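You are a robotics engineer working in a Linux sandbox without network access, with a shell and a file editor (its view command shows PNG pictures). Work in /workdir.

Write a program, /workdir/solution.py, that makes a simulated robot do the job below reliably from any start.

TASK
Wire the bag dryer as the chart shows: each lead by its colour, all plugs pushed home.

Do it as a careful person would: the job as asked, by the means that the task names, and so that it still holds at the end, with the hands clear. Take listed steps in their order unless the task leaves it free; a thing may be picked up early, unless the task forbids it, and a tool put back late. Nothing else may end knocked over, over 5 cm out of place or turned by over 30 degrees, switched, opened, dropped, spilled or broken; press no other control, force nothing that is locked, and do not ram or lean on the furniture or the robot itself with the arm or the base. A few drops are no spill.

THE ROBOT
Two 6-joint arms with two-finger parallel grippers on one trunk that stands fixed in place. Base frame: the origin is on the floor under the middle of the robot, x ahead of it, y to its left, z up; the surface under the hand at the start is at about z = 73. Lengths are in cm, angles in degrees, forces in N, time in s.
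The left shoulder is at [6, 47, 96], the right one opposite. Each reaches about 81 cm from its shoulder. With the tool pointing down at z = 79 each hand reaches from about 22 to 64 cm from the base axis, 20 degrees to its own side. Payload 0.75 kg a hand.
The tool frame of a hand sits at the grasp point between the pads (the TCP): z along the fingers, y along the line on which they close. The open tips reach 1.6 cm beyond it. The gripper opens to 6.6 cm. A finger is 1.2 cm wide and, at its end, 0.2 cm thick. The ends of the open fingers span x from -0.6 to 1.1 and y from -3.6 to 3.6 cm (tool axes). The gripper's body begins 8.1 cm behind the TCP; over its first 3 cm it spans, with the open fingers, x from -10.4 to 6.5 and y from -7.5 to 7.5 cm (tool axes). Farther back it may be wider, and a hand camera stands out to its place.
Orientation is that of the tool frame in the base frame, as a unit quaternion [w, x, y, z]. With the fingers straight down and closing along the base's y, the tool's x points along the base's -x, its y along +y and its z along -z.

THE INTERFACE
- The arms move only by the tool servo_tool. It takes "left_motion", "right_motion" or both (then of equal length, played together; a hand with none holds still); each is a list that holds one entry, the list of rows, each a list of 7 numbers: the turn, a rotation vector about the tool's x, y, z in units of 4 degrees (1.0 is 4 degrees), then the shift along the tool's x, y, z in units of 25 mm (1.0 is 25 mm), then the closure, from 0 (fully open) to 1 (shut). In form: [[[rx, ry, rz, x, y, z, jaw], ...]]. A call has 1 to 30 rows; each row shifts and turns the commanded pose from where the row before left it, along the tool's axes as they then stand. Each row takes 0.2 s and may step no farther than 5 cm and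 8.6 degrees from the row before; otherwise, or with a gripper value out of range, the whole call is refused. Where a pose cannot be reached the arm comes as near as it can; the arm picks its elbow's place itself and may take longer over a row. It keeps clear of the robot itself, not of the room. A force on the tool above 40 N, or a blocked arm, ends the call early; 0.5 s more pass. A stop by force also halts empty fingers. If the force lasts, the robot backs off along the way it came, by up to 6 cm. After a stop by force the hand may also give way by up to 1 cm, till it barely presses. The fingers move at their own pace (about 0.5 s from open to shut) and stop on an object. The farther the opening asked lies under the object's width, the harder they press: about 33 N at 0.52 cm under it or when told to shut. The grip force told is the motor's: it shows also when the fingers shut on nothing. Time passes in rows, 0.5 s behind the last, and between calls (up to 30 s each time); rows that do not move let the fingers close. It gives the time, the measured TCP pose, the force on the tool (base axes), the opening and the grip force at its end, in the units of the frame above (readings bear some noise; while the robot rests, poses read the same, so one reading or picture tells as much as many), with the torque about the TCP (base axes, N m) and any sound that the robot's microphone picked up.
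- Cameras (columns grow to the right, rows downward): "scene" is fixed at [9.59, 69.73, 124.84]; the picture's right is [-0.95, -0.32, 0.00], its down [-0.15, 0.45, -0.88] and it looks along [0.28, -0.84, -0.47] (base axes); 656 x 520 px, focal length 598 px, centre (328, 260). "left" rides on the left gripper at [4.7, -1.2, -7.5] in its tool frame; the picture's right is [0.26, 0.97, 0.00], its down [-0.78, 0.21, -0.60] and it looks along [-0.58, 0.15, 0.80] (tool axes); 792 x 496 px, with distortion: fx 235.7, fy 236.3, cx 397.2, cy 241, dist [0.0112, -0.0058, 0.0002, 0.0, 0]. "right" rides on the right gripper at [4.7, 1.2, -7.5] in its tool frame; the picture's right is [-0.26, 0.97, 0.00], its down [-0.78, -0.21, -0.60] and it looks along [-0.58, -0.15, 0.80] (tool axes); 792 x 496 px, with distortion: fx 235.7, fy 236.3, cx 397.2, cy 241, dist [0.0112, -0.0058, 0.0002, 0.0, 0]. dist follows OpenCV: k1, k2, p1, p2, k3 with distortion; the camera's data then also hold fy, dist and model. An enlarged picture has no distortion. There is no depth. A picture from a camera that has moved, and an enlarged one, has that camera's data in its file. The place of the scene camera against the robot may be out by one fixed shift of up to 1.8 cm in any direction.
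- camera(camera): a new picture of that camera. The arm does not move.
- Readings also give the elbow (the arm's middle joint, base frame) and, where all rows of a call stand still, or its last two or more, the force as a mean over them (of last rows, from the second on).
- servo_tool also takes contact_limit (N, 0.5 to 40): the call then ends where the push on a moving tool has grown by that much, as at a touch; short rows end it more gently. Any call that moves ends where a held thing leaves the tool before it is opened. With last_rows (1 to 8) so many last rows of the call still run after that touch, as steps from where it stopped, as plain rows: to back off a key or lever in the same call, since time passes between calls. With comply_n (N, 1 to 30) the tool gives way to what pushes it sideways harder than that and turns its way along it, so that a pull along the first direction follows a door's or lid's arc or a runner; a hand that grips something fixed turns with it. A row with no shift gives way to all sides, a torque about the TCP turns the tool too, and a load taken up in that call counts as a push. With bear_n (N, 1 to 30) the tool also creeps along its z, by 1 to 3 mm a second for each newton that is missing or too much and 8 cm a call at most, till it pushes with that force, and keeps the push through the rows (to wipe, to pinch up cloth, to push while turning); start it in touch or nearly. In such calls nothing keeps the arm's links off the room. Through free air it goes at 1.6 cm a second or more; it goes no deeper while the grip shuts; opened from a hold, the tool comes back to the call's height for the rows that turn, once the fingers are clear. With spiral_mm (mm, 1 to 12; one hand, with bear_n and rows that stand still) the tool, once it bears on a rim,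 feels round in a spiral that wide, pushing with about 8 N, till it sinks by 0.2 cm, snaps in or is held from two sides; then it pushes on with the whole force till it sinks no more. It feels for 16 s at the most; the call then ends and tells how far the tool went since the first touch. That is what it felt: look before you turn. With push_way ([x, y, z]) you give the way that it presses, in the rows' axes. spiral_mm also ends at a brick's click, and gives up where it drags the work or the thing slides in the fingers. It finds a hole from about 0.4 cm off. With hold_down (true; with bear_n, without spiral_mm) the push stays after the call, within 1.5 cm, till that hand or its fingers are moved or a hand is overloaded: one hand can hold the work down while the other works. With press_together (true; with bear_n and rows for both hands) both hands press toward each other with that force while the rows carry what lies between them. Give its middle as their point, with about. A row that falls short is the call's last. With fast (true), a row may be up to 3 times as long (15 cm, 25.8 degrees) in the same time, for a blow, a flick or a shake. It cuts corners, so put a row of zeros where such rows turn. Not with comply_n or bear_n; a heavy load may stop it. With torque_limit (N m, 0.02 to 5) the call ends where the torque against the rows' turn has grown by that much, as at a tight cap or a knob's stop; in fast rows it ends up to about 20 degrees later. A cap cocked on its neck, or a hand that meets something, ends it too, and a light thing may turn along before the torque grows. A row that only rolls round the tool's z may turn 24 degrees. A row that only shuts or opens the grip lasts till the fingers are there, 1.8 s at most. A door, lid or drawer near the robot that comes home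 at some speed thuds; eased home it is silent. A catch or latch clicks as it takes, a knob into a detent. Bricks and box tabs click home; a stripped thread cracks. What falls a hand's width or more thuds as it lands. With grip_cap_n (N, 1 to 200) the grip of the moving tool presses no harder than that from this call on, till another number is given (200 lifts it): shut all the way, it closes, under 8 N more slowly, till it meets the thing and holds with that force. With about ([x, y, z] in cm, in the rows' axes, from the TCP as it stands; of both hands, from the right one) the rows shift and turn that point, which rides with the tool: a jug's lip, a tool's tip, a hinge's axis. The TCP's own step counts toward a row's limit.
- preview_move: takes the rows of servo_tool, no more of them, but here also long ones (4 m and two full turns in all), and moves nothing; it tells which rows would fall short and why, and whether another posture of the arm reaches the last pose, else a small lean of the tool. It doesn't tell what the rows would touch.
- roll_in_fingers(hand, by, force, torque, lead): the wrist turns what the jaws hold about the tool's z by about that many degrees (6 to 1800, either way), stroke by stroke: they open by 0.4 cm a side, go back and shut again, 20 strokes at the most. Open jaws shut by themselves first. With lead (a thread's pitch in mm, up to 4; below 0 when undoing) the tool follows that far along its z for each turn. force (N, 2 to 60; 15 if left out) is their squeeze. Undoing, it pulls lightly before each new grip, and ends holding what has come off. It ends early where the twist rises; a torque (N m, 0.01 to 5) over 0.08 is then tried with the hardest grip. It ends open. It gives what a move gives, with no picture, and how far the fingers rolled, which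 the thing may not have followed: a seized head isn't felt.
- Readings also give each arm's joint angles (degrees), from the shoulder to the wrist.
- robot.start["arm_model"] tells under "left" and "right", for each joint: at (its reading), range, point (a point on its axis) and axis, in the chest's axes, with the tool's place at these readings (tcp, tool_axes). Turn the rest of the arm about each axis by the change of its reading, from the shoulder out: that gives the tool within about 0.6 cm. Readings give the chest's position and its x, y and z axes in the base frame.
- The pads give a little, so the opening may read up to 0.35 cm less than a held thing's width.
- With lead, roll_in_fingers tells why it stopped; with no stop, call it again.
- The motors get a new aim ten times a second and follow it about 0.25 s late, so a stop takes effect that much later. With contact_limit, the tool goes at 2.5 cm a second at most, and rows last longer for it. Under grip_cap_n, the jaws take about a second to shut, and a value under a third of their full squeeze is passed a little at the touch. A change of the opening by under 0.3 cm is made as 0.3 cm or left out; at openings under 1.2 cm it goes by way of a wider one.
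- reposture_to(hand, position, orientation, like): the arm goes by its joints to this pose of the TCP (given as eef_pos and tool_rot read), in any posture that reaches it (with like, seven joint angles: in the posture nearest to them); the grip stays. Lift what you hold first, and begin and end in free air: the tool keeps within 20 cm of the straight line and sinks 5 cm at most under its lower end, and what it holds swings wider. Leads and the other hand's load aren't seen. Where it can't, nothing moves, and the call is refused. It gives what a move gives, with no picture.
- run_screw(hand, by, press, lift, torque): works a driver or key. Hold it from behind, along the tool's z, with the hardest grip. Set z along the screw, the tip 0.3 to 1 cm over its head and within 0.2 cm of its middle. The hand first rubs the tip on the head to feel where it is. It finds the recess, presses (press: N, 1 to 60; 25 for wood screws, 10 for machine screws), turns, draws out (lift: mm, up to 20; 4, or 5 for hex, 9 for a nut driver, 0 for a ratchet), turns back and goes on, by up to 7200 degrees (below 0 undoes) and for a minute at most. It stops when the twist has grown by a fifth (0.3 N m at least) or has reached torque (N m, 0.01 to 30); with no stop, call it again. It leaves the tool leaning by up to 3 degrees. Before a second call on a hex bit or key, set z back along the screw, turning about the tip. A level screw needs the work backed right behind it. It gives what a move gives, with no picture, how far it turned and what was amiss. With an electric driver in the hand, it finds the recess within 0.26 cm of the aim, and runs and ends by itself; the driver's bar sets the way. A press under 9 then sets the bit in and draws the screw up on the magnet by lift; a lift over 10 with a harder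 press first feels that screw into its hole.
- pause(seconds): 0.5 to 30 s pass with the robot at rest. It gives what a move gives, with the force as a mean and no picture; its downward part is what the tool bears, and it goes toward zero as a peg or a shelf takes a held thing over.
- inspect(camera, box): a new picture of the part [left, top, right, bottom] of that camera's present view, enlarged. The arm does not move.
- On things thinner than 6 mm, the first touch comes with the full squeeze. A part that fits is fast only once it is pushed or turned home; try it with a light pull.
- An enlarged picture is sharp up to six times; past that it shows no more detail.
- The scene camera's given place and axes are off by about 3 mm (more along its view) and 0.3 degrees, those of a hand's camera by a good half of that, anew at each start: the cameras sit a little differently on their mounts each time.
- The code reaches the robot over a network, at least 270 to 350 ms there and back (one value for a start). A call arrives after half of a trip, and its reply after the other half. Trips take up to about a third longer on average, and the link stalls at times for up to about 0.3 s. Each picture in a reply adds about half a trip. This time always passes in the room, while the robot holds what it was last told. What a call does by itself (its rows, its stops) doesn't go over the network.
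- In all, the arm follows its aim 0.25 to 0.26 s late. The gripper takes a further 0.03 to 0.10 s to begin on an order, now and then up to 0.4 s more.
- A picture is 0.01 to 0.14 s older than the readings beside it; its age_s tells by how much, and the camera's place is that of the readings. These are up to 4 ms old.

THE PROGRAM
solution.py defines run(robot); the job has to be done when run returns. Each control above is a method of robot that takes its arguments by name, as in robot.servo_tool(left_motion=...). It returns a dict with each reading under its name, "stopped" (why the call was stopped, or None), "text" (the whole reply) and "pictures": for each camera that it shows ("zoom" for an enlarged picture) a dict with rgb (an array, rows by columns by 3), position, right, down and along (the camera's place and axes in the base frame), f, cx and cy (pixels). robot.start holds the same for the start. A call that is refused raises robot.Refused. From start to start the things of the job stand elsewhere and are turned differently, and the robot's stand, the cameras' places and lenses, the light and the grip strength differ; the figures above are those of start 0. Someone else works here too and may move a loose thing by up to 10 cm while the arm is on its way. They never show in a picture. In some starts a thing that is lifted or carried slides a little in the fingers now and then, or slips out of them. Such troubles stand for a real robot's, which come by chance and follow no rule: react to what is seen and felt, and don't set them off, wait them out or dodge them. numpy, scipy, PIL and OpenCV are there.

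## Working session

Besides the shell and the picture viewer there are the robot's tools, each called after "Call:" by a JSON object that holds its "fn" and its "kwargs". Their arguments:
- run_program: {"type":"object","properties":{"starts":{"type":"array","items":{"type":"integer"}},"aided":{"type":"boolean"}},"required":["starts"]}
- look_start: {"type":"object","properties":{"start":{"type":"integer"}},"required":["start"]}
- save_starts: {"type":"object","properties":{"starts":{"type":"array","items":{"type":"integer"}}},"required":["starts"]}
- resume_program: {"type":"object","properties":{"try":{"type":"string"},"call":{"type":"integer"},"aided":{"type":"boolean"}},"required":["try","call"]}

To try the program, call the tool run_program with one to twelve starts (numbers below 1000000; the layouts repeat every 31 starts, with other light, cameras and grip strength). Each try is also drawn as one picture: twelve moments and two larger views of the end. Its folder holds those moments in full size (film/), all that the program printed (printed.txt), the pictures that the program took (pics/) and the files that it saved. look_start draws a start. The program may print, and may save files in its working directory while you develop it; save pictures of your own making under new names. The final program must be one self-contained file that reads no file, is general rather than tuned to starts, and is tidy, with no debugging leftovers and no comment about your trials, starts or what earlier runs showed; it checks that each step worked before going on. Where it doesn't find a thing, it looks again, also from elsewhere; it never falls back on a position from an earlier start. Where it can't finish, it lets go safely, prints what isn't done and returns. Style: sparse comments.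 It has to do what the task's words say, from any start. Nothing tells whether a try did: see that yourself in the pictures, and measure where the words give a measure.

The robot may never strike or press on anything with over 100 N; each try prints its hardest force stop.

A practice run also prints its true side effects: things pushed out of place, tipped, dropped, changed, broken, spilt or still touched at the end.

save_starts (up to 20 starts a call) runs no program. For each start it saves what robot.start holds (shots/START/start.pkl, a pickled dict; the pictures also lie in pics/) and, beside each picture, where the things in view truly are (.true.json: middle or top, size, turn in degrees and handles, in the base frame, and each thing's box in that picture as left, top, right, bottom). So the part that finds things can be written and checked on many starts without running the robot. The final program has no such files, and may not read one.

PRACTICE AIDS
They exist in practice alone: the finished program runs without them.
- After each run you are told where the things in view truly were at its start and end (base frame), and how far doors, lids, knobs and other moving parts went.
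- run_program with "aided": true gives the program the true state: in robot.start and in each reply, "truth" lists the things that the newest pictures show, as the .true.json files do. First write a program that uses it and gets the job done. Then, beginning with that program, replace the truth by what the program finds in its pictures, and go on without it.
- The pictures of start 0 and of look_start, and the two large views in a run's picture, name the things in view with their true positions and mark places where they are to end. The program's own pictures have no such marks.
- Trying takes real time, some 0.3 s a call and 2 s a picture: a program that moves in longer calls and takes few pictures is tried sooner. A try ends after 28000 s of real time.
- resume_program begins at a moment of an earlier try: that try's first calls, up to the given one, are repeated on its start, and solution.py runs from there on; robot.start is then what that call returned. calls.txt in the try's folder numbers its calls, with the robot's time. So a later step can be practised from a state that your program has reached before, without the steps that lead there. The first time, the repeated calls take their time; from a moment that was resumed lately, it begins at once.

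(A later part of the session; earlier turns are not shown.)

```bash
cd /workdir/dev; ls; wc -l p*.py; cat p5_job.py
```

```text
D.pkl
__pycache__
ba.pkl
ba.py
ba2.py
ba3.pkl
ba3.py
base0.py
build.sh
core.py
core17.py
core18.py
core19.py
core21.py
d_log.py
final.py
geo.py
jumps.py
k_joint.py
labels.pkl
layouts.py
lg.py
m0.png
m1.png
m2.png
m3.png
meas_17_14.pkl
meas_17_20.pkl
meas_17_5.pkl
meas_17_6.pkl
meas_18_10.pkl
meas_18_18.pkl
meas_18_21.pkl
meas_18_25.pkl
meas_18_27.pkl
meas_18_28.pkl
meas_18_3.pkl
meas_18_4.pkl
mkset.py
mkset18.py
mksheet.py
mktpl.py
mktpl2.py
mont.py
ms.py
o0.txt
o1.txt
o14.txt
o20.txt
o5.txt
o6.txt
off17.py
off18.py
offv.py
old
p0_head.py
p1_geo.py
p2_panels.py
p2_tchart.py
p3_plugs.py
p4_arms.py
p5_job.py
p9_sheet.py
plot.py
ref_blower.png
ref_counter.png
ref_plate.png
ref_timer.png
ref_warmer.png
replay.py
seg.sh
set.pkl
set17.pkl
set18.pkl
startfix.pkl
strip.py
sumry.sh
t1.py
t10.py
t11.py
t12.py
t13.py
t14.py
t15.py
t16.py
t17.py
t18.py
t19.py
t2.py
t20.py
t21.py
t22.py
t23.py
t24.py
t25.py
t26.py
t3.py
t30.py
t31.py
t32.py
t33.py
t34.py
t35.py
t36.py
t37.py
t4.py
t40.py
t41.py
t42.py
t43.py
t44.py
t5.py
t6.py
t7.py
t8.py
t9.py
tr.py
views.pkl
views_18_10.pkl
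views_18_18.pkl
views_18_21.pkl
views_18_25.pkl
views_18_27.pkl
views_18_28.pkl
views_18_3.pkl
views_18_4.pkl
views_19_1032.pkl
views_19_1282.pkl
views_19_1779.pkl
views_19_1997.pkl
views_19_219.pkl
views_19_2433.pkl
views_19_2651.pkl
views_19_3086.pkl
views_19_3243.pkl
views_19_379.pkl
views_19_628.pkl
views_19_94.pkl
vis.py
vs.py
x1.py
x10.py
x11.py
x2.py
x3.py
x4.py
x5.py
x6.py
x7.py
x8.py
x9.py
   17 p0_head.py
   68 p1_geo.py
  185 p2_panels.py
   50 p2_tchart.py
  210 p3_plugs.py
  297 p4_arms.py
  559 p5_job.py
   54 p9_sheet.py
   16 plot.py
 1456 total


# ---------------------------------------------------------------- the job

WIDE_OPENING, NARROW_OPENING, SAFE_Z, CARRY_Z, CORD_Z, TRIES = 2.9, 2.3, 12.0, 7.0, 0.33, 6
TIPS = (0, 0, 1.6)
# the gripper's outer points in the tool frame, from the fingertips back
GRIPPER = np.array([(x, y * side, z) for side in (-1, 1) for x, y, z in (
    (-0.6, 1.8, 1.6), (1.1, 1.8, 1.6), (-2.2, 4.5, -3), (2, 4.5, -3), (-4, 7.5, -8.1), (6.5, 7.5, -8.1),
    (-7, 3, -8.1), (-10.4, 3, -8.1))])
# places to look from, as x, y, z, yaw and pitch of the left hand; the right hand mirrors them
PANEL_VIEWS = ((-13, 18, 19, 0, 40), (-13, 22, 12, -8, 45), (-13, 12, 10, 8, 45), (-13, 8, 18, 0, 30),
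               (-13, 28, 15, 0, 40), (-13, 15, 22, -10, 30), (-9, 12, 22, 8, 25), (-17, 14, 18, 0, 20))
BENCH_VIEWS = ((-20, 15, 20, 0, 25), (-21, 27, 17, 0, 20), (-14, 5, 15, 0, 20), (-12, 20, 13, 25, 20),
               (-22, 8, 24, 0, 10), (-10, 12, 14, -20, 15), (-14, 34, 20, 10, 10))


def note(*words):
    pass


class Trouble(Exception):
    """A step did not work; the hand is to let go, and the plug to be looked for anew."""


def grasp_pose(pitch):
    """The tool's pose in the plug's frame, with the fingertips just clear of the bench."""
    return tool_pose(-1.5, 0, 1.1 * np.sin(np.radians(pitch)) - 0.46, 0, pitch) @ shift(z=-TIPS[2])


def raised(pose, x, z):
    """The pose moved back to x and up to z, where it is not there yet."""
    return shift(min(0, x - pose[0, 3]), 0, max(0, z - pose[2, 3])) @ pose


def intrusion(tool):
    """How deep the gripper would reach into the units."""
    x, y, z = carry(tool, GRIPPER).T
    fan = np.where(abs(y - UNITS['blower'][0]) < 6, np.minimum(x - 0.3, 17 - z), 0)
    return max(0, np.minimum(x + 0.3, 11.5 - z).max(), fan.max())


def socket_y(socket):
    return socket_pose(socket)[1, 3]


class Job:
    def __init__(self, robot):
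        self.robot, self.calibration = robot, Calibration()
        self.hands = [Hand(robot, side, self.calibration) for side in ('left', 'right')]
        self.hand, self.parked, self.origin = self.hands[0], set(), None
        self.leads = {colour: np.zeros(MAP_SHAPE, bool) for colour in TINT}
        # per socket: its lead's colour, the socket at the lead's other end, and the loose plug meant for it
        self.colour, self.partner, self.plugs = {}, {}, {}
        self.filled, self.clicked, self.home = set(), set(), set()
        self.moves, self.pulls, self.pushes, self.failures = Counter(), Counter(), Counter(), Counter()

    # moving the empty hands

    def travel(self, hand, goal, bend=None, opening=None):
        """Takes the empty hand to the goal, over the leads and clear of the units; tells whether it got there."""
        bend = bend or min((1, -1), key=lambda way: hand.arm.strain(hand.solve(goal, way)) - 0.2 * way)
        end, over = hand.solve(goal, bend), hand.solve(raised(goal, -7, SAFE_Z), bend)
        if hand.arm.strain(end) == np.inf:
            return False
        over = end if over is None else over
        if hand.pose()[2, 3] < SAFE_Z - 2:
            hand.drive(hand.nearby(hand.pose() @ shift(z=-2)), hand.nearby(raised(hand.pose(), -7, SAFE_Z)))
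        hand.opening, hand.trim = opening or hand.opening, np.eye(4)
        self.parked.discard(hand)
        for refold in (hand.joints[4] * over[4] < 0 or abs(hand.joints - over)[3] > 2, True):
            if refold:
                self.refold(hand, over)
            hand.drive(over, end, rest=1)
            note('travel', hand.side, refold, np.array(distance(hand.pose(), goal)), np.degrees(hand.joints).round())
            if (np.array(distance(hand.pose(), goal)) < (2, 6)).all():
                return True
        return False

    def refold(self, hand, joints):
        """Changes to this kind of posture, high above the bench."""
        up = hand.solve(raised(hand.pose(), -12, 25))
        if up is not None:
            hand.drive(up)
        high = hand.solve(raised(hand.pose(joints), -12, 25), np.sign(joints[4]))
        hand.reposture(joints if hand.arm.strain(high) == np.inf else high)

    def park(self, hand):
        if hand not in self.parked:
            self.travel(hand, inv(self.calibration.bench()) @ tool_pose(30, 34 * hand.sign, 98), 1)
            self.parked.add(hand)

    def use(self, hand):
        self.hand = hand
        self.park(self.hands[hand.side == 'left'])

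    def viewpoint(self, hand, x, y, z, yaw, pitch):
        """Goes to look from there, but not across the robot's middle."""
        self.use(hand)
        y = hand.sign * max(y, -hand.sign * self.calibration.values[1])
        return self.travel(hand, tool_pose(x, y, z, yaw * hand.sign, pitch), opening=FULL_OPENING)

    # looking

    def calibrate(self, hand, names):
        """Finds the panels and the arm's errors from several views; gives this hand's half of the chart."""
        wiring = {}
        for view in PANEL_VIEWS:
            if (hand.fixes < 3 or not wiring) and self.viewpoint(hand, *view):
                picture = hand.look()
                if hand.fix(picture) and not wiring:
                    middle = carry(CHART, (0, 8 * hand.sign, 18))
                    wiring = (read_chart(picture, hand.camera(), names)
                              or read_chart(hand.zoom(middle, 2), hand.camera(), names))
                note(hand.side, 'fixes', hand.fixes, wiring, self.calibration.values[:4])
        return wiring

    def survey(self, hand, view=BENCH_VIEWS[0]):
        if self.viewpoint(hand, *view):
            picture = hand.look()
            hand.fix(picture)
            self.notice(Overview(picture, hand.camera()))

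    def loose_plugs(self, view, colour):
        plugged = [view.behind(body_line(socket_pose(socket))[1]) for socket in self.filled
                   if self.colour[socket] == colour]
        return [plug for plug in view.plugs(colour) if all(norm(body_line(plug)[1] - spot) > 2.5 for spot in plugged)]

    def notice(self, view):
        """Notes where the leads lie, and each loose plug under the socket that it is to go to."""
        for colour in TINT:
            self.leads[colour] = np.where(view.valid, view.masks[colour], self.leads[colour])
            sockets = sorted((s for s in self.colour if self.colour[s] == colour and s not in self.filled), key=socket_y)
            if not sockets:
                continue
            seen = self.loose_plugs(view, colour)
            known = [self.plugs.pop(socket) for socket in sockets if socket in self.plugs]
            known = [plug for plug in known if all(distance(plug, other)[0] > 4 for other in seen)]
            # The foot of a panel can pass for a plug, so a known plug that is out of view goes before that.
            doubts = [2 * (body_line(plug)[1, 0] > -2.5) for plug in seen]
            doubts += [1 + 2 * map_at(view.valid, body_line(plug)).all() for plug in known]
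            plugs = [(seen + known)[i] for i in np.argsort(doubts, kind='stable')[:len(sockets)]]
            plugs.sort(key=lambda plug: plug[1, 3])
            if len(plugs) == 1:
                sockets.sort(key=lambda socket: abs(socket_y(socket) - plugs[0][1, 3]))
            self.plugs.update(zip(sockets, plugs))
            if seen:
                note('seen', colour, len(seen), *[(s, p[:3, 3], round(angles(p)[0])) for s, p in zip(sockets, plugs)])

    def search(self):
        """Looks from one place after another till every loose plug is known."""
        first = sum(self.failures.values()) % 3
        for view, hand in product(BENCH_VIEWS[first:] + BENCH_VIEWS[:first], self.hands):
            missing = [s for s in self.colour if s not in self.filled and s not in self.plugs and self.failures[s] < TRIES]
            if any((socket_y(s) + socket_y(self.partner[s])) * hand.sign > 0 for s in missing):
                self.survey(hand, view)

    def measure(self, hand, colour, plug, slack, moves=(np.eye(4),), held=False, enough=0.85):
        """The plug's pose from a close look, and how well that is borne out; it may have made one of the moves."""
        close, best = hand.zoom(body_line(plug)[1], 4), (plug, 0)
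        for move in moves:
            seen, share = fit_plug(close, colour, inv(hand.camera()) @ plug @ move, slack, 0.3, held)
            if share > best[1] + 0.04:
                best = hand.camera() @ seen, share
            if share > enough:
                break
        note('measure', best[0][:3, 3], angles(best[0]), best[1])
        return best

    def gap(self, hand, socket):
        """How far the plug stands out of its socket; None if it is not seen there."""
        if not hand.fix(hand.look()):
            return None
        plug, share = self.measure(hand, self.colour[socket], socket_pose(socket), (10, 0.7, 0.7, 0.6, 0.1, 0.07),
                                   [shift(x) for x in (0, -0.35, -0.7, -1.05)])
        return -plug[0, 3] if share > 0.45 else None

    def judge(self, socket, gap):
        """Notes whether the socket's plug is home: it has clicked and stands flush, or goes no farther."""
        note('RESULT', socket, socket in self.clicked, gap)
        if socket in self.clicked:
            limit = 0.13 if self.pushes[socket] < 2 else 0.25
        else:
            limit = -1 if self.pushes[socket] < 3 else 0.1
        if gap is not None and gap < limit:
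            self.home.add(socket)
        else:
            self.home.discard(socket)

    def review(self):
        """Looks at every plug once more from above; tells whether those taken to be home still are."""
        before = set(self.home)
        for socket in sorted(before, key=socket_y, reverse=self.hand.side == 'left'):
            _, hand, bend, grasp, _ = self.plan(socket_pose(socket), [socket_pose(socket)], True)
            self.use(hand)
            self.travel(hand, shift(-3, 0, 5) @ socket_pose(socket) @ grasp, bend, WIDE_OPENING)
            self.judge(socket, self.gap(hand, socket))
        return self.home == before

    # choosing

    def lane_gap(self, socket, plug):
        """How far the plug is from where the lead will hang once it is in this socket."""
        way = np.sign(socket_y(self.partner[socket]) - socket_y(socket))
        lane = np.array([(x, socket_y(socket) + way * max(0, -x - 8) ** 2 / 25, LYING_Z) for x in range(-2, -18, -1)])
        return norm(lane[:, None] - body_line(plug), axis=2).min()

    def blockers(self, socket):
        """The sockets whose plugs would come to lie under this socket's lead."""
        return [other for other, plug in self.plugs.items() if self.colour[other] != self.colour[socket]
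                and self.lane_gap(socket, plug) < 2.6 and self.moves[other] < 2 and self.failures[other] < 3]

    def free_places(self, socket):
        """Places near the plug where it could lie clear of the other leads, as (cost, pose), the best first."""
        plug, colour, partner = level(self.plugs[socket]), self.colour[socket], self.partner[socket]
        room, places = room_for(colour, self.leads), []
        far_end = carry(self.plugs.get(partner, socket_pose(partner)), (-4, 0, 0))
        span = 1.35 * abs(socket_y(socket) - socket_y(partner))
        for x, y in product(np.arange(-15.5, -4.4), plug[1, 3] + np.arange(-9, 9.1, 0.75)):
            place = shift(x, y, LYING_Z)
            lead = np.linspace((x, y, LYING_Z), (x - 11, 0.6 * y + 0.4 * plug[1, 3], LYING_Z), 12)
            gaps = [map_at(room, body_line(place)).min() + 0.3]
            gaps += [self.lane_gap(other, place) for other in self.colour if self.colour[other] != colour]
            gaps += [norm(body_line(lying)[:, None] - lead, axis=2).min() - 0.4
                     for other, lying in self.plugs.items() if other != socket]
            crossing = map_at(room, np.linspace(body_line(plug)[2], body_line(place)[2], 20)).min() < 0.3
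            reach = norm(carry(place, (-4, 0, 0)) - far_end)
            cost = 0.08 * distance(place, plug)[0] + 0.02 * distance(place, socket_pose(socket))[0] - min(*gaps, 3.6)
            places.append((cost + 0.4 * crossing + 0.3 * max(0, reach - span, 8 - reach), place))
        places.sort(key=lambda place: place[0])
        note('free', socket, places[0][0], places[0][1][:3, 3])
        return places

    def obstruction(self, tool):
        """How deep the gripper would reach into the units, or in under the plugs that are in their sockets."""
        x, y, z = carry(tool, GRIPPER[GRIPPER[:, 2] > 0]).T
        under = [np.minimum(x + 4.3, 3 - abs(y - socket_y(socket))).max() for socket in self.filled if z.min() < 2]
        return max(intrusion(tool), 0, *under)

    def plan(self, plug, goals, into_socket, favoured=25):
        """The easiest way to take the plug to one of the goals, as (cost, hand, wrist bend, grasp, goal)."""
        pitches, flips = ((25, 30, 35), (0,)) if into_socket else ((10, 18, 25, 35), (0, 180))
        options = [(np.inf, self.hand, 1, grasp_pose(25), goals[0])]
        for hand, bend, pitch, flip in product(self.hands, (1, -1), pitches, flips):
            grasp = about_middle(turned(flip)) @ grasp_pose(pitch)
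            start = [hand.solve(shift(z=z) @ level(plug) @ grasp, bend) for z in (0, 4)]
            cost = max(map(hand.arm.strain, start)) + 8 * self.obstruction(level(plug) @ grasp)
            cost += abs(pitch - favoured) / 100 - 0.1 * bend + flip / 90
< truncated lines 411-437 >
... p in self.loose_plugs(view, colour) if distance(p, due)[0] < 6]
            if not plugs:
                break
            plug = self.plugs[socket] = raised(plugs[0], 0, LYING_Z - 0.08)
            if (np.array(distance(level(plug), planned)) > (3, 35)).any():
                return None
            if share > 0.55 and (np.array(distance(level(plug), level(due))) < (1.2, 15)).all():
                room = map_at(room_for(colour, view.masks), body_line(plug)).min()
                note('room', room)
                return room
        raise Trouble('the plug is not where it was')

    def grasp(self, hand, plug, grasp, room, widths=(0.9, 1.45)):
        """Takes hold of the plug, above any cord that lies close beside it; gives its pose in the tool's frame."""
        hand.opening = WIDE_OPENING if room > 2.2 else NARROW_OPENING
        goal = shift(z=0.35 if room < 1.5 and plug[2, 3] < LYING_Z + 0.2 else 0) @ level(plug) @ grasp
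        hand.settle(shift(z=1.4) @ goal, TIPS, (0.3, 0.2, 0.4), 3)
        hand.settle(goal, TIPS, (0.2, 0.25, 0.1), 4)
        miss = (carry(hand.pose(), TIPS) - carry(goal, TIPS)) @ level(plug)[:3, :3]
        note('down', miss, hand.force())
        if (abs(miss) > (0.5, 0.6, 0.35)).any():
            raise Trouble('the fingers do not get down beside the lead')
        self.origin = hand.pose()
        held = inv(self.origin) @ level(plug) @ turned(0, np.clip(angles(plug)[1], -6, 6))
        width = hand.grip(0)
        if not widths[0] < width < widths[1]:
            raise Trouble(f'the fingers shut to {width:.1f} cm')
        return shift(y=-carry(held, (-1.5, 0, 0))[1]) @ held

    def convey(self, hand, held, *places):
        """Carries the held plug through these poses."""
        postures = [hand.solve(place @ inv(held)) for place in places]
        if any(joints is None for joints in postures):
            raise Trouble('the way is out of reach')
        stopped = hand.drive(*postures, pace=1.2, rest=1)
        if stopped or not hand.holds():
            raise Trouble(stopped or 'the plug has slipped out')

    def lift(self, hand, held, toward, height):
        """The first two poses on the plug's way up from the bench."""
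        plug = hand.pose() @ held
        back = min(0, -3.2 - plug[0, 3])
        way = (toward[:3, 3] - plug[:3, 3]) / 4
        return shift(back / 2, 0, 1.3) @ plug, raised(shift(way[0], way[1]) @ plug, -3.2, height)

    def let_go(self, hand):
        hand.grip(max(2.5, hand.reading('grip_width') + 0.8))
        hand.drive(hand.nearby(shift(z=1.5) @ hand.pose() @ shift(z=-2.5)), pace=1, rest=1)

    def put_back(self, hand):
        """After trouble: takes a plug that is still held back to where it lay, and lets go."""
        if hand.holds() and distance(hand.pose(), self.origin)[0] > 1.5:
            way = (raised(hand.pose(), -6, 0), raised(hand.pose(), -6, CARRY_Z + 1), raised(self.origin, 0, CARRY_Z + 1),
                   shift(z=0.2) @ self.origin)
            postures = [joints for joints in map(hand.solve, way) if joints is not None]
            hand.drive(*postures or [hand.joints], pace=1.2, rest=1)
        if hand.pose()[2, 3] < SAFE_Z - 2:
            self.let_go(hand)

    def draw_out(self, socket):
        """Pulls a plug that the fingers cannot get at into the open by its cord."""
        colour, due = self.colour[socket], self.plugs.pop(socket)
        x, y, _ = body_line(due)[2]
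        hand = self.hands[int(y < -self.calibration.values[1])]
        self.pulls[socket] += 1
        self.use(hand)
        self.travel(hand, tool_pose(min(x, -2) - 7.5, y, 9, 0, 25), opening=FULL_OPENING)
        picture = hand.look()
        hand.fix(picture)
        view = Overview(picture, hand.camera())
        near = [plug for plug in self.loose_plugs(view, colour) if distance(plug, due)[0] < 6]
        if not near:
            raise Trouble('the plug is not where it was')
        plug = self.plugs[socket] = near[0]
        if (np.array(distance(level(plug), level(due))) > (1, 20)).any():
            return
        middle, room, options = body_line(plug)[1], room_for(colour, view.masks), []
        pull = shift(-9.5 - middle[0], np.clip(middle[1], *socket_y(socket) + np.array([-10, 10])) - middle[1])
        for index, spot in enumerate(view.cord(colour, plug)):
            spot = shift(z=CORD_Z - spot[2, 3]) @ spot @ shift(1.5)
            cost, *way = self.plan(spot, [pull @ spot], False, 10)
            options.append((cost + 0.1 * index + 2 * max(0, 1.6 - map_at(room, body_line(spot)[1])), spot, *way))
        cost, spot, hand, bend, grasp, _ = min(options, key=lambda option: option[0])
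        note('cord', len(options), cost, spot[:3, 3], angles(spot), pull[:3, 3])
        self.use(hand)
        if cost > 8 or not self.travel(hand, shift(z=3.5) @ spot @ grasp, bend, NARROW_OPENING):
            raise Trouble('the plug cannot be reached')
        hand.fix(hand.look())
        self.grasp(hand, spot, grasp, 2, (-1, 0.95))
        hand.drive(*(hand.nearby(shift(z=0.6) @ move @ hand.pose()) for move in (np.eye(4), pull)), pace=1, rest=1)
        self.let_go(hand)
        self.plugs[socket] = pull @ plug
        self.survey(hand)

    def move_aside(self, socket):
        """Lays the plug down where it is clear of the other leads and points at the units."""
        heading = angles(self.plugs[socket])[0]
        for _, place in self.free_places(socket)[:60:10]:
            goals = [place @ turned(heading * share) for share in ((0, 0.3, 0.55) if abs(heading) > 60 else (0,))]
            cost, hand, bend, grasp, place = self.plan(self.plugs[socket], goals, False, 15)
            if cost < (5 if self.pulls[socket] < 2 else 10):
                break
        else:
            if self.pulls[socket] < 5:
                return self.draw_out(socket)
            raise Trouble('the plug cannot be reached')
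        room = self.hover(hand, socket, bend, grasp)
        if room is None:
            return
        self.moves[socket] += 1
        held = self.grasp(hand, self.plugs[socket], grasp, room if self.failures[socket] % 2 == 0 else min(room, 1))
        self.convey(hand, held, *self.lift(hand, held, place, 2.5), shift(z=2) @ place, shift(z=0.7) @ place)
        hand.settle(shift(z=0.08) @ place @ inv(held), carry(held, (-1.5, 0, 0)), (0.6, 0.6, 0.15), 3)
        self.let_go(hand)
        self.plugs[socket] = place
        self.survey(hand)

    def in_fingers(self, hand, colour, held):
        """The held plug's pose in the tool's frame, as the camera sees it; it may have slid."""
        hand.fix(hand.look())
        due = hand.pose() @ held
        plug, share = self.measure(hand, colour, due, (1, 3, 1, 0.1, 0.15, 0.1), held=True)
        slid = carry(inv(due) @ plug, (-1.5, 0, 0)) + (1.5, 0, 0)
        if share < 0.5 or norm(slid[::2]) > 0.2 or distance(plug, due)[1] > 3:
            slips = [shift(x, 0, z) for x, z in product((0, -0.5, 0.5), repeat=2)]
            slips += [about_middle(turned(0, pitch)) for pitch in (-12, 12, -24, 24)]
            plug, share = self.measure(hand, colour, due, (1.2, 10, 1.2, 0.7, 0.2, 0.7), slips, True)
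        if share < 0.35 or not hand.holds():
            raise Trouble('the plug is not seen in the fingers')
        return inv(hand.pose()) @ plug

    def enter(self, hand, goal, tip):
        """Brings the pin's tip to the socket's mouth and pushes lightly; tells whether it goes in."""
        def miss():
            return carry(hand.pose(), tip) - carry(goal, tip)

        for depth in (-0.85, -0.45, -0.3, -0.15):
            hand.nudge(shift(depth) @ goal, tip)
            note('approach', miss())
            if depth > -0.5 and norm(miss()[1:]) < 0.07:
                break
        hand.nudge(shift(0.18) @ goal, tip)
        note('touch', miss())
        for force in (3, 6, 9, 12):
            if norm(miss()[1:]) > 0.25:
                break
            hand.press(goal, tip, force)
            note('feel', force, miss(), hand.force())
            if miss()[0] > 0.42 and norm(miss()[1:]) < 0.25:
                return True
        return False

    def push_home(self, hand, socket, tip):
        """Pushes harder and harder till the plug clicks, then once more to seat it."""
        goal, clicks = hand.pose(), hand.clicks
        self.pushes[socket] += 1
        for force in (10, 13, *range(16, 31 if self.pushes[socket] > 1 else 27, 2)):
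            heard = hand.clicks > clicks
            hand.press(goal, tip, force)
            off = carry(hand.pose(), tip) - (PIN[self.colour[socket]], *carry(goal, tip)[1:])
            note('push', force, off, distance(goal, hand.pose())[1], hand.force())
            if heard or off[0] > 0.4 or abs(off[2]) > 0.3 or norm(hand.force()) > 34:
                break
        hand.press(hand.pose(), tip, 0)
        if hand.clicks > clicks:
            self.clicked.add(socket)

    def insert(self, hand, socket, held, home):
        colour, pin = self.colour[socket], PIN[self.colour[socket]]
        for aside in ((0, 0), (0, 0), (0, 0.12), (0, -0.12), (0.12, 0), (-0.12, 0)):
            held = self.in_fingers(hand, colour, held)
            goal, tip = shift(-pin, *aside) @ home @ inv(held), carry(held, (pin, 0, 0))
            if intrusion(home @ inv(held)) > 0.15 or distance(goal, hand.pose())[1] > 20:
                raise Trouble('the plug sits badly in the fingers')
            if self.enter(hand, goal, tip):
                self.push_home(hand, socket, tip)
                if socket in self.clicked:
                    return
                held = self.in_fingers(hand, colour, held)
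                if (hand.pose() @ held)[0, 3] > 0.3 - pin and abs(angles(hand.pose() @ held)[1]) < 15:
                    return
            else:
                hand.press(goal, tip, 0)
            hand.drive(hand.nearby(shift(-1.6) @ goal, tip), hand.nearby(shift(-1.3) @ goal, tip), pace=0.7, rest=1)
        raise Trouble('the pin does not find the socket')

    def connect(self, socket):
        homes = [socket_pose(socket) @ turned(roll=roll) for roll in (0, -10, 10, -20, 20)]
        cost, hand, bend, grasp, home = self.plan(self.plugs[socket], homes, True, 25 + 10 * (self.failures[socket] % 2))
        blocked = self.obstruction(level(self.plugs[socket]) @ grasp) > 0.4
        if (cost > 8 or blocked) and self.moves[socket] < 4 or cost == np.inf:
            return self.move_aside(socket)
        room = self.hover(hand, socket, bend, grasp)
        if room is None:
            return
        if (room < 1.5 or self.failures[socket] > self.moves[socket] + 1) and self.moves[socket] < 3:
            return self.move_aside(socket)
        held = self.grasp(hand, self.plugs[socket], grasp, room)
        del self.plugs[socket], self.pushes[socket]
        ready = shift(-PIN[self.colour[socket]] - 1.3) @ home
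        self.convey(hand, held, *self.lift(hand, held, ready, CARRY_Z), shift(-1.2, 0, CARRY_Z - SOCKET_Z) @ ready,
                    shift(-1.2, 0, 0.2) @ ready, ready)
        self.insert(hand, socket, held, home)
        self.filled.add(socket)
        self.let_go(hand)
        self.judge(socket, self.gap(hand, socket))
        if socket in self.home and len(self.filled) < len(self.colour):
            self.survey(hand)

    def reseat(self, socket):
        """Looks at a plug that was left in its socket, and pushes it home if it is not."""
        _, hand, bend, grasp, home = self.plan(socket_pose(socket), [socket_pose(socket)], True)
        self.use(hand)
        for away in (shift(-2, 0, 3), shift(-4, 0, 5), shift(-1.5, 0, 2), shift(-6, 0, 8)):
            gap = self.gap(hand, socket) if self.travel(hand, away @ home @ grasp, bend, NARROW_OPENING) else None
            if gap is not None:
                break
        else:
            self.filled.discard(socket)
            self.clicked.discard(socket)
            raise Trouble('the plug is not in its socket')
        self.judge(socket, gap)
        if socket not in self.home:
            held = self.grasp(hand, shift(-gap) @ home, grasp, 2)
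            self.push_home(hand, socket, carry(held, (PIN[self.colour[socket]], 0, 0)))
            self.let_go(hand)
            self.judge(socket, self.gap(hand, socket))
        if socket not in self.home:
            raise Trouble('the plug does not go home')

    # the whole

    def next_step(self):
        """What to do next, as (action, socket); None where nothing is left that can be done."""
        due = [socket for socket in self.colour if socket not in self.home and self.failures[socket] < TRIES]
        for socket in due:
            if socket in self.filled:
                return self.reseat, socket
        self.search()
        ready = [socket for socket in due if socket in self.plugs]
        clear = [socket for socket in ready if not self.blockers(socket)]
        if clear:
            return self.connect, min(clear, key=lambda s: (self.failures[s], socket_y(s) * self.hand.sign < 0, s in PORTS,
                                                           abs(socket_y(s) - socket_y(self.partner[s]))))
        if ready:
            costs = {other: self.free_places(other)[0][0] for other in {b for s in ready for b in self.blockers(s)}}
            socket = min(ready, key=lambda s: sum(costs[other] + 4 for other in self.blockers(s)))
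            return self.move_aside, min(self.blockers(socket), key=costs.get)
        return None

    def proceed(self):
        for action, socket in islice(iter(self.next_step, None), 60):
            note('=== next', action.__name__, socket)
            try:
                action(socket)
            except (Trouble, self.robot.Refused) as trouble:
                print(f'{self.colour[socket]} plug for {socket}: {trouble}')
                note('!! plug for', socket, trouble)
                self.failures[socket] += 1
                self.plugs.pop(socket, None)
                self.put_back(self.hand)

    def work(self):
        """Does the job, and gives a list of what is not done."""
        ports, devices = (self.calibrate(hand, names) for hand, names in zip(self.hands, (PORTS, DEVICES)))
        if not ports or not devices:
            return ['the panels or the chart could not be made out, so no lead is plugged in']
        for colour, port in ports.items():
            self.colour.update({port: colour, devices[colour]: colour})
            self.partner.update({port: devices[colour], devices[colour]: port})
        self.proceed()
        for _ in range(2):
            if self.review():
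                break
            self.proceed()
        return [f'the {colour} plug is not home in {"port " * (socket in PORTS)}{socket}'
                for socket, colour in self.colour.items() if socket not in self.home]


def run(robot):
    job = Job(robot)
    undone = job.work()
    for hand in job.hands:
        job.park(hand)
    print('Not done: ' + '; '.join(undone) if undone else 'All plugs are home.')
```

```bash
cd /workdir/dev; cat p3_plugs.py
```

```text
# ---------------------------------------------------------------- the plugs

# A plug's frame lies in the middle of its body's front face, x along the pin.
LENGTH, WIDTH, HEIGHT, EDGE, SLEEVE = 2.8, 1.3, 1.2, 0.265, 1.0
LYING_Z = 0.47
PIN = {'red': 1.0, 'white': 1.4, 'yellow': 1.0, 'blue': 1.0}
# weights on log red, green and blue that set each colour off against the bench and the fingers
TINT = {'red': (1.8, -1.1, 0), 'white': (-0.5, 0, 1.5), 'yellow': (-0.7, 1.7, -0.85), 'blue': (-0.75, 0, 0.95)}
CIRCLE = np.array([(np.cos(a), np.sin(a)) for a in np.linspace(0, 2 * np.pi, 24, endpoint=False)])


def about_middle(move):
    """A move in a plug's frame that turns it about the middle of its body, where the fingers hold it."""
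    return shift(-1.5) @ move @ shift(1.5)


def level(plug):
    return shift(*plug[:3, 3]) @ turned(angles(plug)[0])


def body_line(plug):
    return carry(plug, [(x, 0, 0) for x in (0, -1.5, -3)])


def tint(rgb, colour):
    return np.log(rgb + np.float32(8)) @ np.float32(TINT[colour])


def plug_hulls(picture, pose):
    """The outlines of body, sleeve and cord, each as points of the plug's frame and as pixels."""
    corners = np.array([(x, y, z) for x in (-EDGE, EDGE - LENGTH) for y in (EDGE - WIDTH / 2, WIDTH / 2 - EDGE)
                        for z in (EDGE - HEIGHT / 2, HEIGHT / 2 - EDGE)])
    sight = corners - inv(pose)[:3, 3]
    across = np.cross(sight, pose[1, :3])
    axes = np.stack([across, np.cross(sight, across)], 1)
    body = corners[:, None] + EDGE * CIRCLE @ (axes / norm(axes, axis=2, keepdims=True))

    def cone(*rings):
        return np.vstack([np.insert(radius * CIRCLE, 0, x, axis=1) for x, radius in rings])

    hulls = []
    for points in (body.reshape(-1, 3), cone((-LENGTH, 0.42), (-LENGTH - SLEEVE, 0.275)),
                   cone((-LENGTH - SLEEVE, 0.25), (-LENGTH - SLEEVE - 1, 0.35))):
        pixels = picture.pixels(carry(pose, points)).astype(np.float32)
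        order = cv2.convexHull(pixels, returnPoints=False)[:, 0]
        hulls.append((points[order], pixels[order]))
    return hulls


def plug_outline(picture, pose, held=False, count=110):
    """Points along the plug's silhouette, with their pixels and outward normals; the nearer finger hides its side."""
    hulls, found = plug_hulls(picture, pose), []
    gap = max(cv2.arcLength(hulls[0][1], True) / count, 0.1)
    for part, (points, pixels) in enumerate(hulls[:2]):
        sides = np.roll(pixels, -1, 0) - pixels
        ends = np.r_[0, np.cumsum(norm(sides, axis=1), dtype=float)]
        for along in np.arange(0, ends[-1] - 0.01, gap):
            i = np.searchsorted(ends, along, 'right') - 1
            point = points[i] + (points[(i + 1) % len(points)] - points[i]) * (along - ends[i]) / norm(sides[i])
            found.append((*point, sides[i, 1] / norm(sides[i]), -sides[i, 0] / norm(sides[i]), part))
    found = np.reshape(found, (-1, 6))
    if held:
        found = found[found[:, 1] * np.sign(inv(pose)[1, 3]) < 0.58]
    pixels = picture.pixels(carry(pose, found[:, :3]))
    bare = [picture.shows(pixel) and all(cv2.pointPolygonTest(hull[1], tuple(pixel), True) < -gap
                                         for other, hull in enumerate(hulls) if other != part)
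            for pixel, part in zip(pixels, found[:, 5])]
    return found[bare, :3], pixels[bare], found[bare, 3:5]


def find_edges(picture, colour, pixels, normals, reach, scale):
    """How far along each normal the colour ends, and how clearly; `scale` is the pixels to a cm."""
    span = int(np.clip(scale / 30, 1.5, 4) + 0.5)
    steps = np.arange(-reach - span - 1, reach + span + 2)
    line = pixels[:, None] + normals[:, None] * steps[:, None]
    aside = normals[:, None, ::-1] * (1, -1) * span / 2
    rgb = np.mean([picture.sample(picture.rgb, line + k * aside) for k in (-1, 0, 1)], 0, dtype=np.float32)
    tints = tint(rgb, colour)
    drop = np.clip(tints[:, :-2 * span] - tints[:, 2 * span:], 0, 0.7)
    slope = norm((rgb[:, :-2] - rgb[:, 2:]) * (0.55, 0.77, 0.33), axis=2)
    slope = slope[:, span - 1:slope.shape[1] - span + 1]
    score = drop * np.sqrt(slope) * np.exp(-0.5 * (steps[span:-span] / reach) ** 2)
    rows, best = np.arange(len(score)), score[:, 1:-1].argmax(1) + 1
    a, b, c = (slope[rows, best + k] for k in (-1, 0, 1))
    fine = np.clip((c - a) / np.maximum(2 * (2 * b - a - c), 1e-3), -1, 1)
    return steps[span:-span][best] + fine, np.clip(drop[rows, best] / 0.35, 0, 1) * np.clip(b / 10, 0, 1)


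def fit_plug(picture, colour, prior, slack, reach, held=False):
    """The plug's pose in the camera's frame, and the share of its outline that the picture bears out.

    `slack` is how far its middle may be from the prior, as roll, pitch, yaw (degrees) and x, y, z; `reach` is in cm.
    """
    pose, sigma = prior, np.r_[np.radians(slack[:3]), slack[3:]]
    six, scale = np.zeros(6), picture.focal[0] / max(prior[2, 3], 3)
    noise = np.hypot(0.55, 0.005 * scale)
    for radius in np.geomspace(max(reach * scale, 4 * noise), max(2, 4 * noise), 6):
        points, pixels, normals = plug_outline(picture, pose, held)
        if len(points) < 40:
            return pose, 0.0
        offsets, clear = find_edges(picture, colour, pixels, normals, round(radius), scale)
        edges = pixels + normals * offsets[:, None]

        def misses(six):
            return ((picture.pixels(carry(prior @ about_middle(twist(six)), points)) - edges) * normals).sum(1)

        now = misses(six)
        slope = np.column_stack([(misses(six + 1e-4 * e) - now) / 1e-4 for e in np.eye(6)])
        step = np.zeros(6)
        for width in np.geomspace(radius / 2, max(noise, radius / 6), 4):
            weights = clear / (1 + ((now + slope @ step) / width) ** 2) / (3 * noise) ** 2
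            step = -np.linalg.solve(slope.T * weights @ slope + np.diag(sigma ** -2),
                                    slope.T * weights @ now + six / sigma ** 2)
        six = six + step
        pose = prior @ about_middle(twist(six))
    return pose, float(np.mean(clear * (abs(now + slope @ step) < 2.5 * noise)))


# ---------------------------------------------------------------- the bench from above

MAP_SHAPE, MAP_STEP, MAP_CORNER = (360, 1020), 0.1, (-0.6, 50.0)


def map_place(rows, cols):
    return np.stack(np.broadcast_arrays(MAP_CORNER[0] - rows * MAP_STEP, MAP_CORNER[1] - cols * MAP_STEP, 0.6), -1)


def map_at(layer, points):
    cells = np.clip(np.round((MAP_CORNER - points[..., :2]) / MAP_STEP).astype(int), 0, np.array(MAP_SHAPE) - 1)
    return layer[cells[..., 0], cells[..., 1]]


def room_for(colour, masks):
    """How far each place is from the leads of other colours."""
    others = np.any([mask for other, mask in masks.items() if other != colour], 0)
    _, labels, stats, _ = cv2.connectedComponentsWithStats(others.astype(np.uint8))
    others &= (stats[:, 2:4].max(1) * MAP_STEP > 2.5)[labels] & (stats[:, cv2.CC_STAT_AREA] > 60)[labels]
    return cv2.distanceTransform((~others).astype(np.uint8), cv2.DIST_L2, 5) * MAP_STEP


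class Overview:
    """A picture laid onto the map, with each lead picked out by its colour against the bench's."""

    def __init__(self, picture, camera):
        self.picture, self.camera = picture, camera
        seen = carry(inv(camera), map_place(*np.indices(MAP_SHAPE)))
        pixels = picture.pixels(seen)
        shown = picture.shows(pixels) & (seen[..., 2] > 3) & (norm(seen, axis=2) < 45)
        rgb = picture.sample(cv2.GaussianBlur(picture.rgb, (0, 0), 0.6), pixels)
        lit = rgb[shown & (rgb[..., 0] > 60)]
        bench = np.median(lit, 0) if len(lit) else np.full(3, 100)
        red, green, blue = np.moveaxis(np.log((rgb + 8.0) / (bench + 8.0)), -1, 0)
        self.valid = shown & (np.maximum(red, blue) > -0.55)
        masks = {'red': red - green > 0.3, 'blue': blue - red > 0.75,
                 'yellow': (2 * green - red - blue > 0.22) & (blue - red < 0.3)}
        fringe = cv2.dilate(masks['blue'].astype(np.uint8), np.ones((5, 5))) > 0
        masks['white'] = (blue - red > 0.17) & (green > -0.05) & ~masks['yellow'] & ~fringe
        self.masks = {colour: mask & self.valid for colour, mask in masks.items()}

    def behind(self, point):
        """The place on the map that this point hides."""
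        eye = self.camera[:3, 3]
        return eye + (point - eye) * (eye[2] - 0.6) / max(eye[2] - point[2], 0.1)

    def cord_along(self, colour, plug, start, end):
        """The share of this stretch of the plug's axis that shows the colour, or where a cord may well be hidden."""
        points = carry(plug, np.linspace([(start, y, 0) for y in np.linspace(-0.4, 0.4, 5)],
                                         [(end, y, 0) for y in np.linspace(-0.7, 0.7, 5)], 10))
        cells = np.where(map_at(self.valid, points), map_at(self.masks[colour], points), 0.5 * (plug[0, 0] > 0.4))
        return (cells * (points[..., 0] < MAP_CORNER[0])).max(1).mean()

    def cord(self, colour, plug):
        """Poses along the lead from the plug's sleeve on, as far as it can be followed."""
        mask = cv2.GaussianBlur(self.masks[colour].astype(np.float32), (0, 0), 2)
        spots = [level(plug) @ shift(-LENGTH - SLEEVE / 2)]
        while len(spots) < 12:
            ways = [spots[-1] @ turned(turn) for turn in range(-30, 31, 5)]
            scores = [map_at(mask, carry(way, [(-x, 0, 0) for x in (0.4, 0.8, 1.2)])).mean() for way in ways]
            if max(scores) < 0.2:
                break
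            spots.append(ways[np.argmax(scores)] @ shift(-0.8))
        return spots

    def plugs(self, colour):
        """The poses of the plugs of this colour that lie on the bench, the clearest first."""
        mask = self.masks[colour]
        depth = cv2.distanceTransform(np.pad(mask, 1).astype(np.uint8), cv2.DIST_L2, 5)[1:-1, 1:-1] * MAP_STEP
        _, _, stats, middles = cv2.connectedComponentsWithStats((depth > 0.42).astype(np.uint8))
        areas = stats[:, cv2.CC_STAT_AREA] * MAP_STEP ** 2
        headings = np.arange(0, 360, 5)
        ways = np.column_stack([np.cos(np.radians(headings)), np.sin(np.radians(headings)), 0 * headings])
        found = []
        for blob in [i for i in np.argsort(abs(areas - 2)) if 0.25 < areas[i] < 9 and middles[i, 1] * MAP_STEP > 1.2][:6]:
            middle = map_place(*middles[blob][::-1])
            behind, ahead = (map_at(mask, middle + ways[:, None] * np.arange(*span, 0.1)[:, None]).mean(1)
                             for span in ((-3.4, 1.0), (2.6, 3.6)))
            score = np.convolve(np.tile(behind - 0.5 * ahead, 3), (1, 2, 3, 2, 1), 'same')[72:144]
            fits = []
            for heading in headings[score.argmax()] + np.array([0, 180, -25, 25]):
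                guess = shift(*middle[:2], LYING_Z) @ turned(heading) @ shift(1.5)
                pose, share = fit_plug(self.picture, colour, inv(self.camera) @ guess, (4, 4, 20, 1, 0.7, 0.25), 0.7)
                pose = self.camera @ pose
                tail, nose = (self.cord_along(colour, pose, *span) for span in ((-3.4, -5.2), (0.8, 2.0)))
                if share > 0.55 and tail > 0.35:
                    fits.append((share + 0.3 * (tail - nose) + 0.08 * pose[0, 0], pose))
                    if fits[-1][0] > 1.15:
                        break
            found += sorted(fits, key=lambda fit: -fit[0])[:1]
        return [pose for _, pose in sorted(found, key=lambda fit: -fit[0])]
```

```bash
cd /workdir/dev; sed -n 196,246p p5_job.py; cat sumry.sh seg.sh
```

```text
            self.travel(hand, shift(-3, 0, 5) @ socket_pose(socket) @ grasp, bend, WIDE_OPENING)
            self.judge(socket, self.gap(hand, socket))
        return self.home == before

    # choosing

    def lane_gap(self, socket, plug):
        """How far the plug is from where the lead will hang once it is in this socket."""
        way = np.sign(socket_y(self.partner[socket]) - socket_y(socket))
        lane = np.array([(x, socket_y(socket) + way * max(0, -x - 8) ** 2 / 25, LYING_Z) for x in range(-2, -18, -1)])
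        return norm(lane[:, None] - body_line(plug), axis=2).min()

    def blockers(self, socket):
        """The sockets whose plugs would come to lie under this socket's lead."""
        return [other for other, plug in self.plugs.items() if self.colour[other] != self.colour[socket]
                and self.lane_gap(socket, plug) < 2.6 and self.moves[other] < 2 and self.failures[other] < 3]

    def free_places(self, socket):
        """Places near the plug where it could lie clear of the other leads, as (cost, pose), the best first."""
        plug, colour, partner = level(self.plugs[socket]), self.colour[socket], self.partner[socket]
        room, places = room_for(colour, self.leads), []
        far_end = carry(self.plugs.get(partner, socket_pose(partner)), (-4, 0, 0))
        span = 1.35 * abs(socket_y(socket) - socket_y(partner))
        for x, y in product(np.arange(-15.5, -4.4), plug[1, 3] + np.arange(-9, 9.1, 0.75)):
            place = shift(x, y, LYING_Z)
            lead = np.linspace((x, y, LYING_Z), (x - 11, 0.6 * y + 0.4 * plug[1, 3], LYING_Z), 12)
            gaps = [map_at(room, body_line(place)).min() + 0.3]
            gaps += [self.lane_gap(other, place) for other in self.colour if self.colour[other] != colour]
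            gaps += [norm(body_line(lying)[:, None] - lead, axis=2).min() - 0.4
                     for other, lying in self.plugs.items() if other != socket]
            crossing = map_at(room, np.linspace(body_line(plug)[2], body_line(place)[2], 20)).min() < 0.3
            reach = norm(carry(place, (-4, 0, 0)) - far_end)
            cost = 0.08 * distance(place, plug)[0] + 0.02 * distance(place, socket_pose(socket))[0] - min(*gaps, 3.6)
            places.append((cost + 0.4 * crossing + 0.3 * max(0, reach - span, 8 - reach), place))
        places.sort(key=lambda place: place[0])
        note('free', socket, places[0][0], places[0][1][:3, 3])
        return places

    def obstruction(self, tool):
        """How deep the gripper would reach into the units, or in under the plugs that are in their sockets."""
        x, y, z = carry(tool, GRIPPER[GRIPPER[:, 2] > 0]).T
        under = [np.minimum(x + 4.3, 3 - abs(y - socket_y(socket))).max() for socket in self.filled if z.min() < 2]
        return max(intrusion(tool), 0, *under)

    def plan(self, plug, goals, into_socket, favoured=25):
        """The easiest way to take the plug to one of the goals, as (cost, hand, wrist bend, grasp, goal)."""
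        pitches, flips = ((25, 30, 35), (0,)) if into_socket else ((10, 18, 25, 35), (0, 180))
        options = [(np.inf, self.hand, 1, grasp_pose(25), goals[0])]
        for hand, bend, pitch, flip in product(self.hands, (1, -1), pitches, flips):
            grasp = about_middle(turned(flip)) @ grasp_pose(pitch)
            start = [hand.solve(shift(z=z) @ level(plug) @ grasp, bend) for z in (0, 4)]
#!/bin/bash
for d in /workdir/runs/$1_*; do echo "## $(basename $d) $(tail -1 $d/printed.txt)"; grep -E "\] cord|RESULT.*(False|None)|!! [^N]|pop" $d/notes.txt | sed -E 's/ +/ /g; s/!! //; s/plug for //; s/\(the readings.*//; s/stopped in row [0-9]+ //; s/the force on the tool passed its limit at//' | cut -c1-110 | tr '\n' ';'; echo; done
#!/bin/bash
# seg.sh RUN START FROM TO
f=/workdir/runs/$1_start$2/notes.txt; [ -f $f ] || f=/workdir/runs/$1_start$2/printed.txt
grep -vE "head pan|\] plan |travel|approach|feel|\] push" $f | sed -E 's/ +/ /g; s/array//g; s/\(the readings.*//' | awk -F'[][]' -v a=$3 -v b=$4 '$2>=a && $2<=b' | awk '!s[$0]++' | cut -c1-150
```

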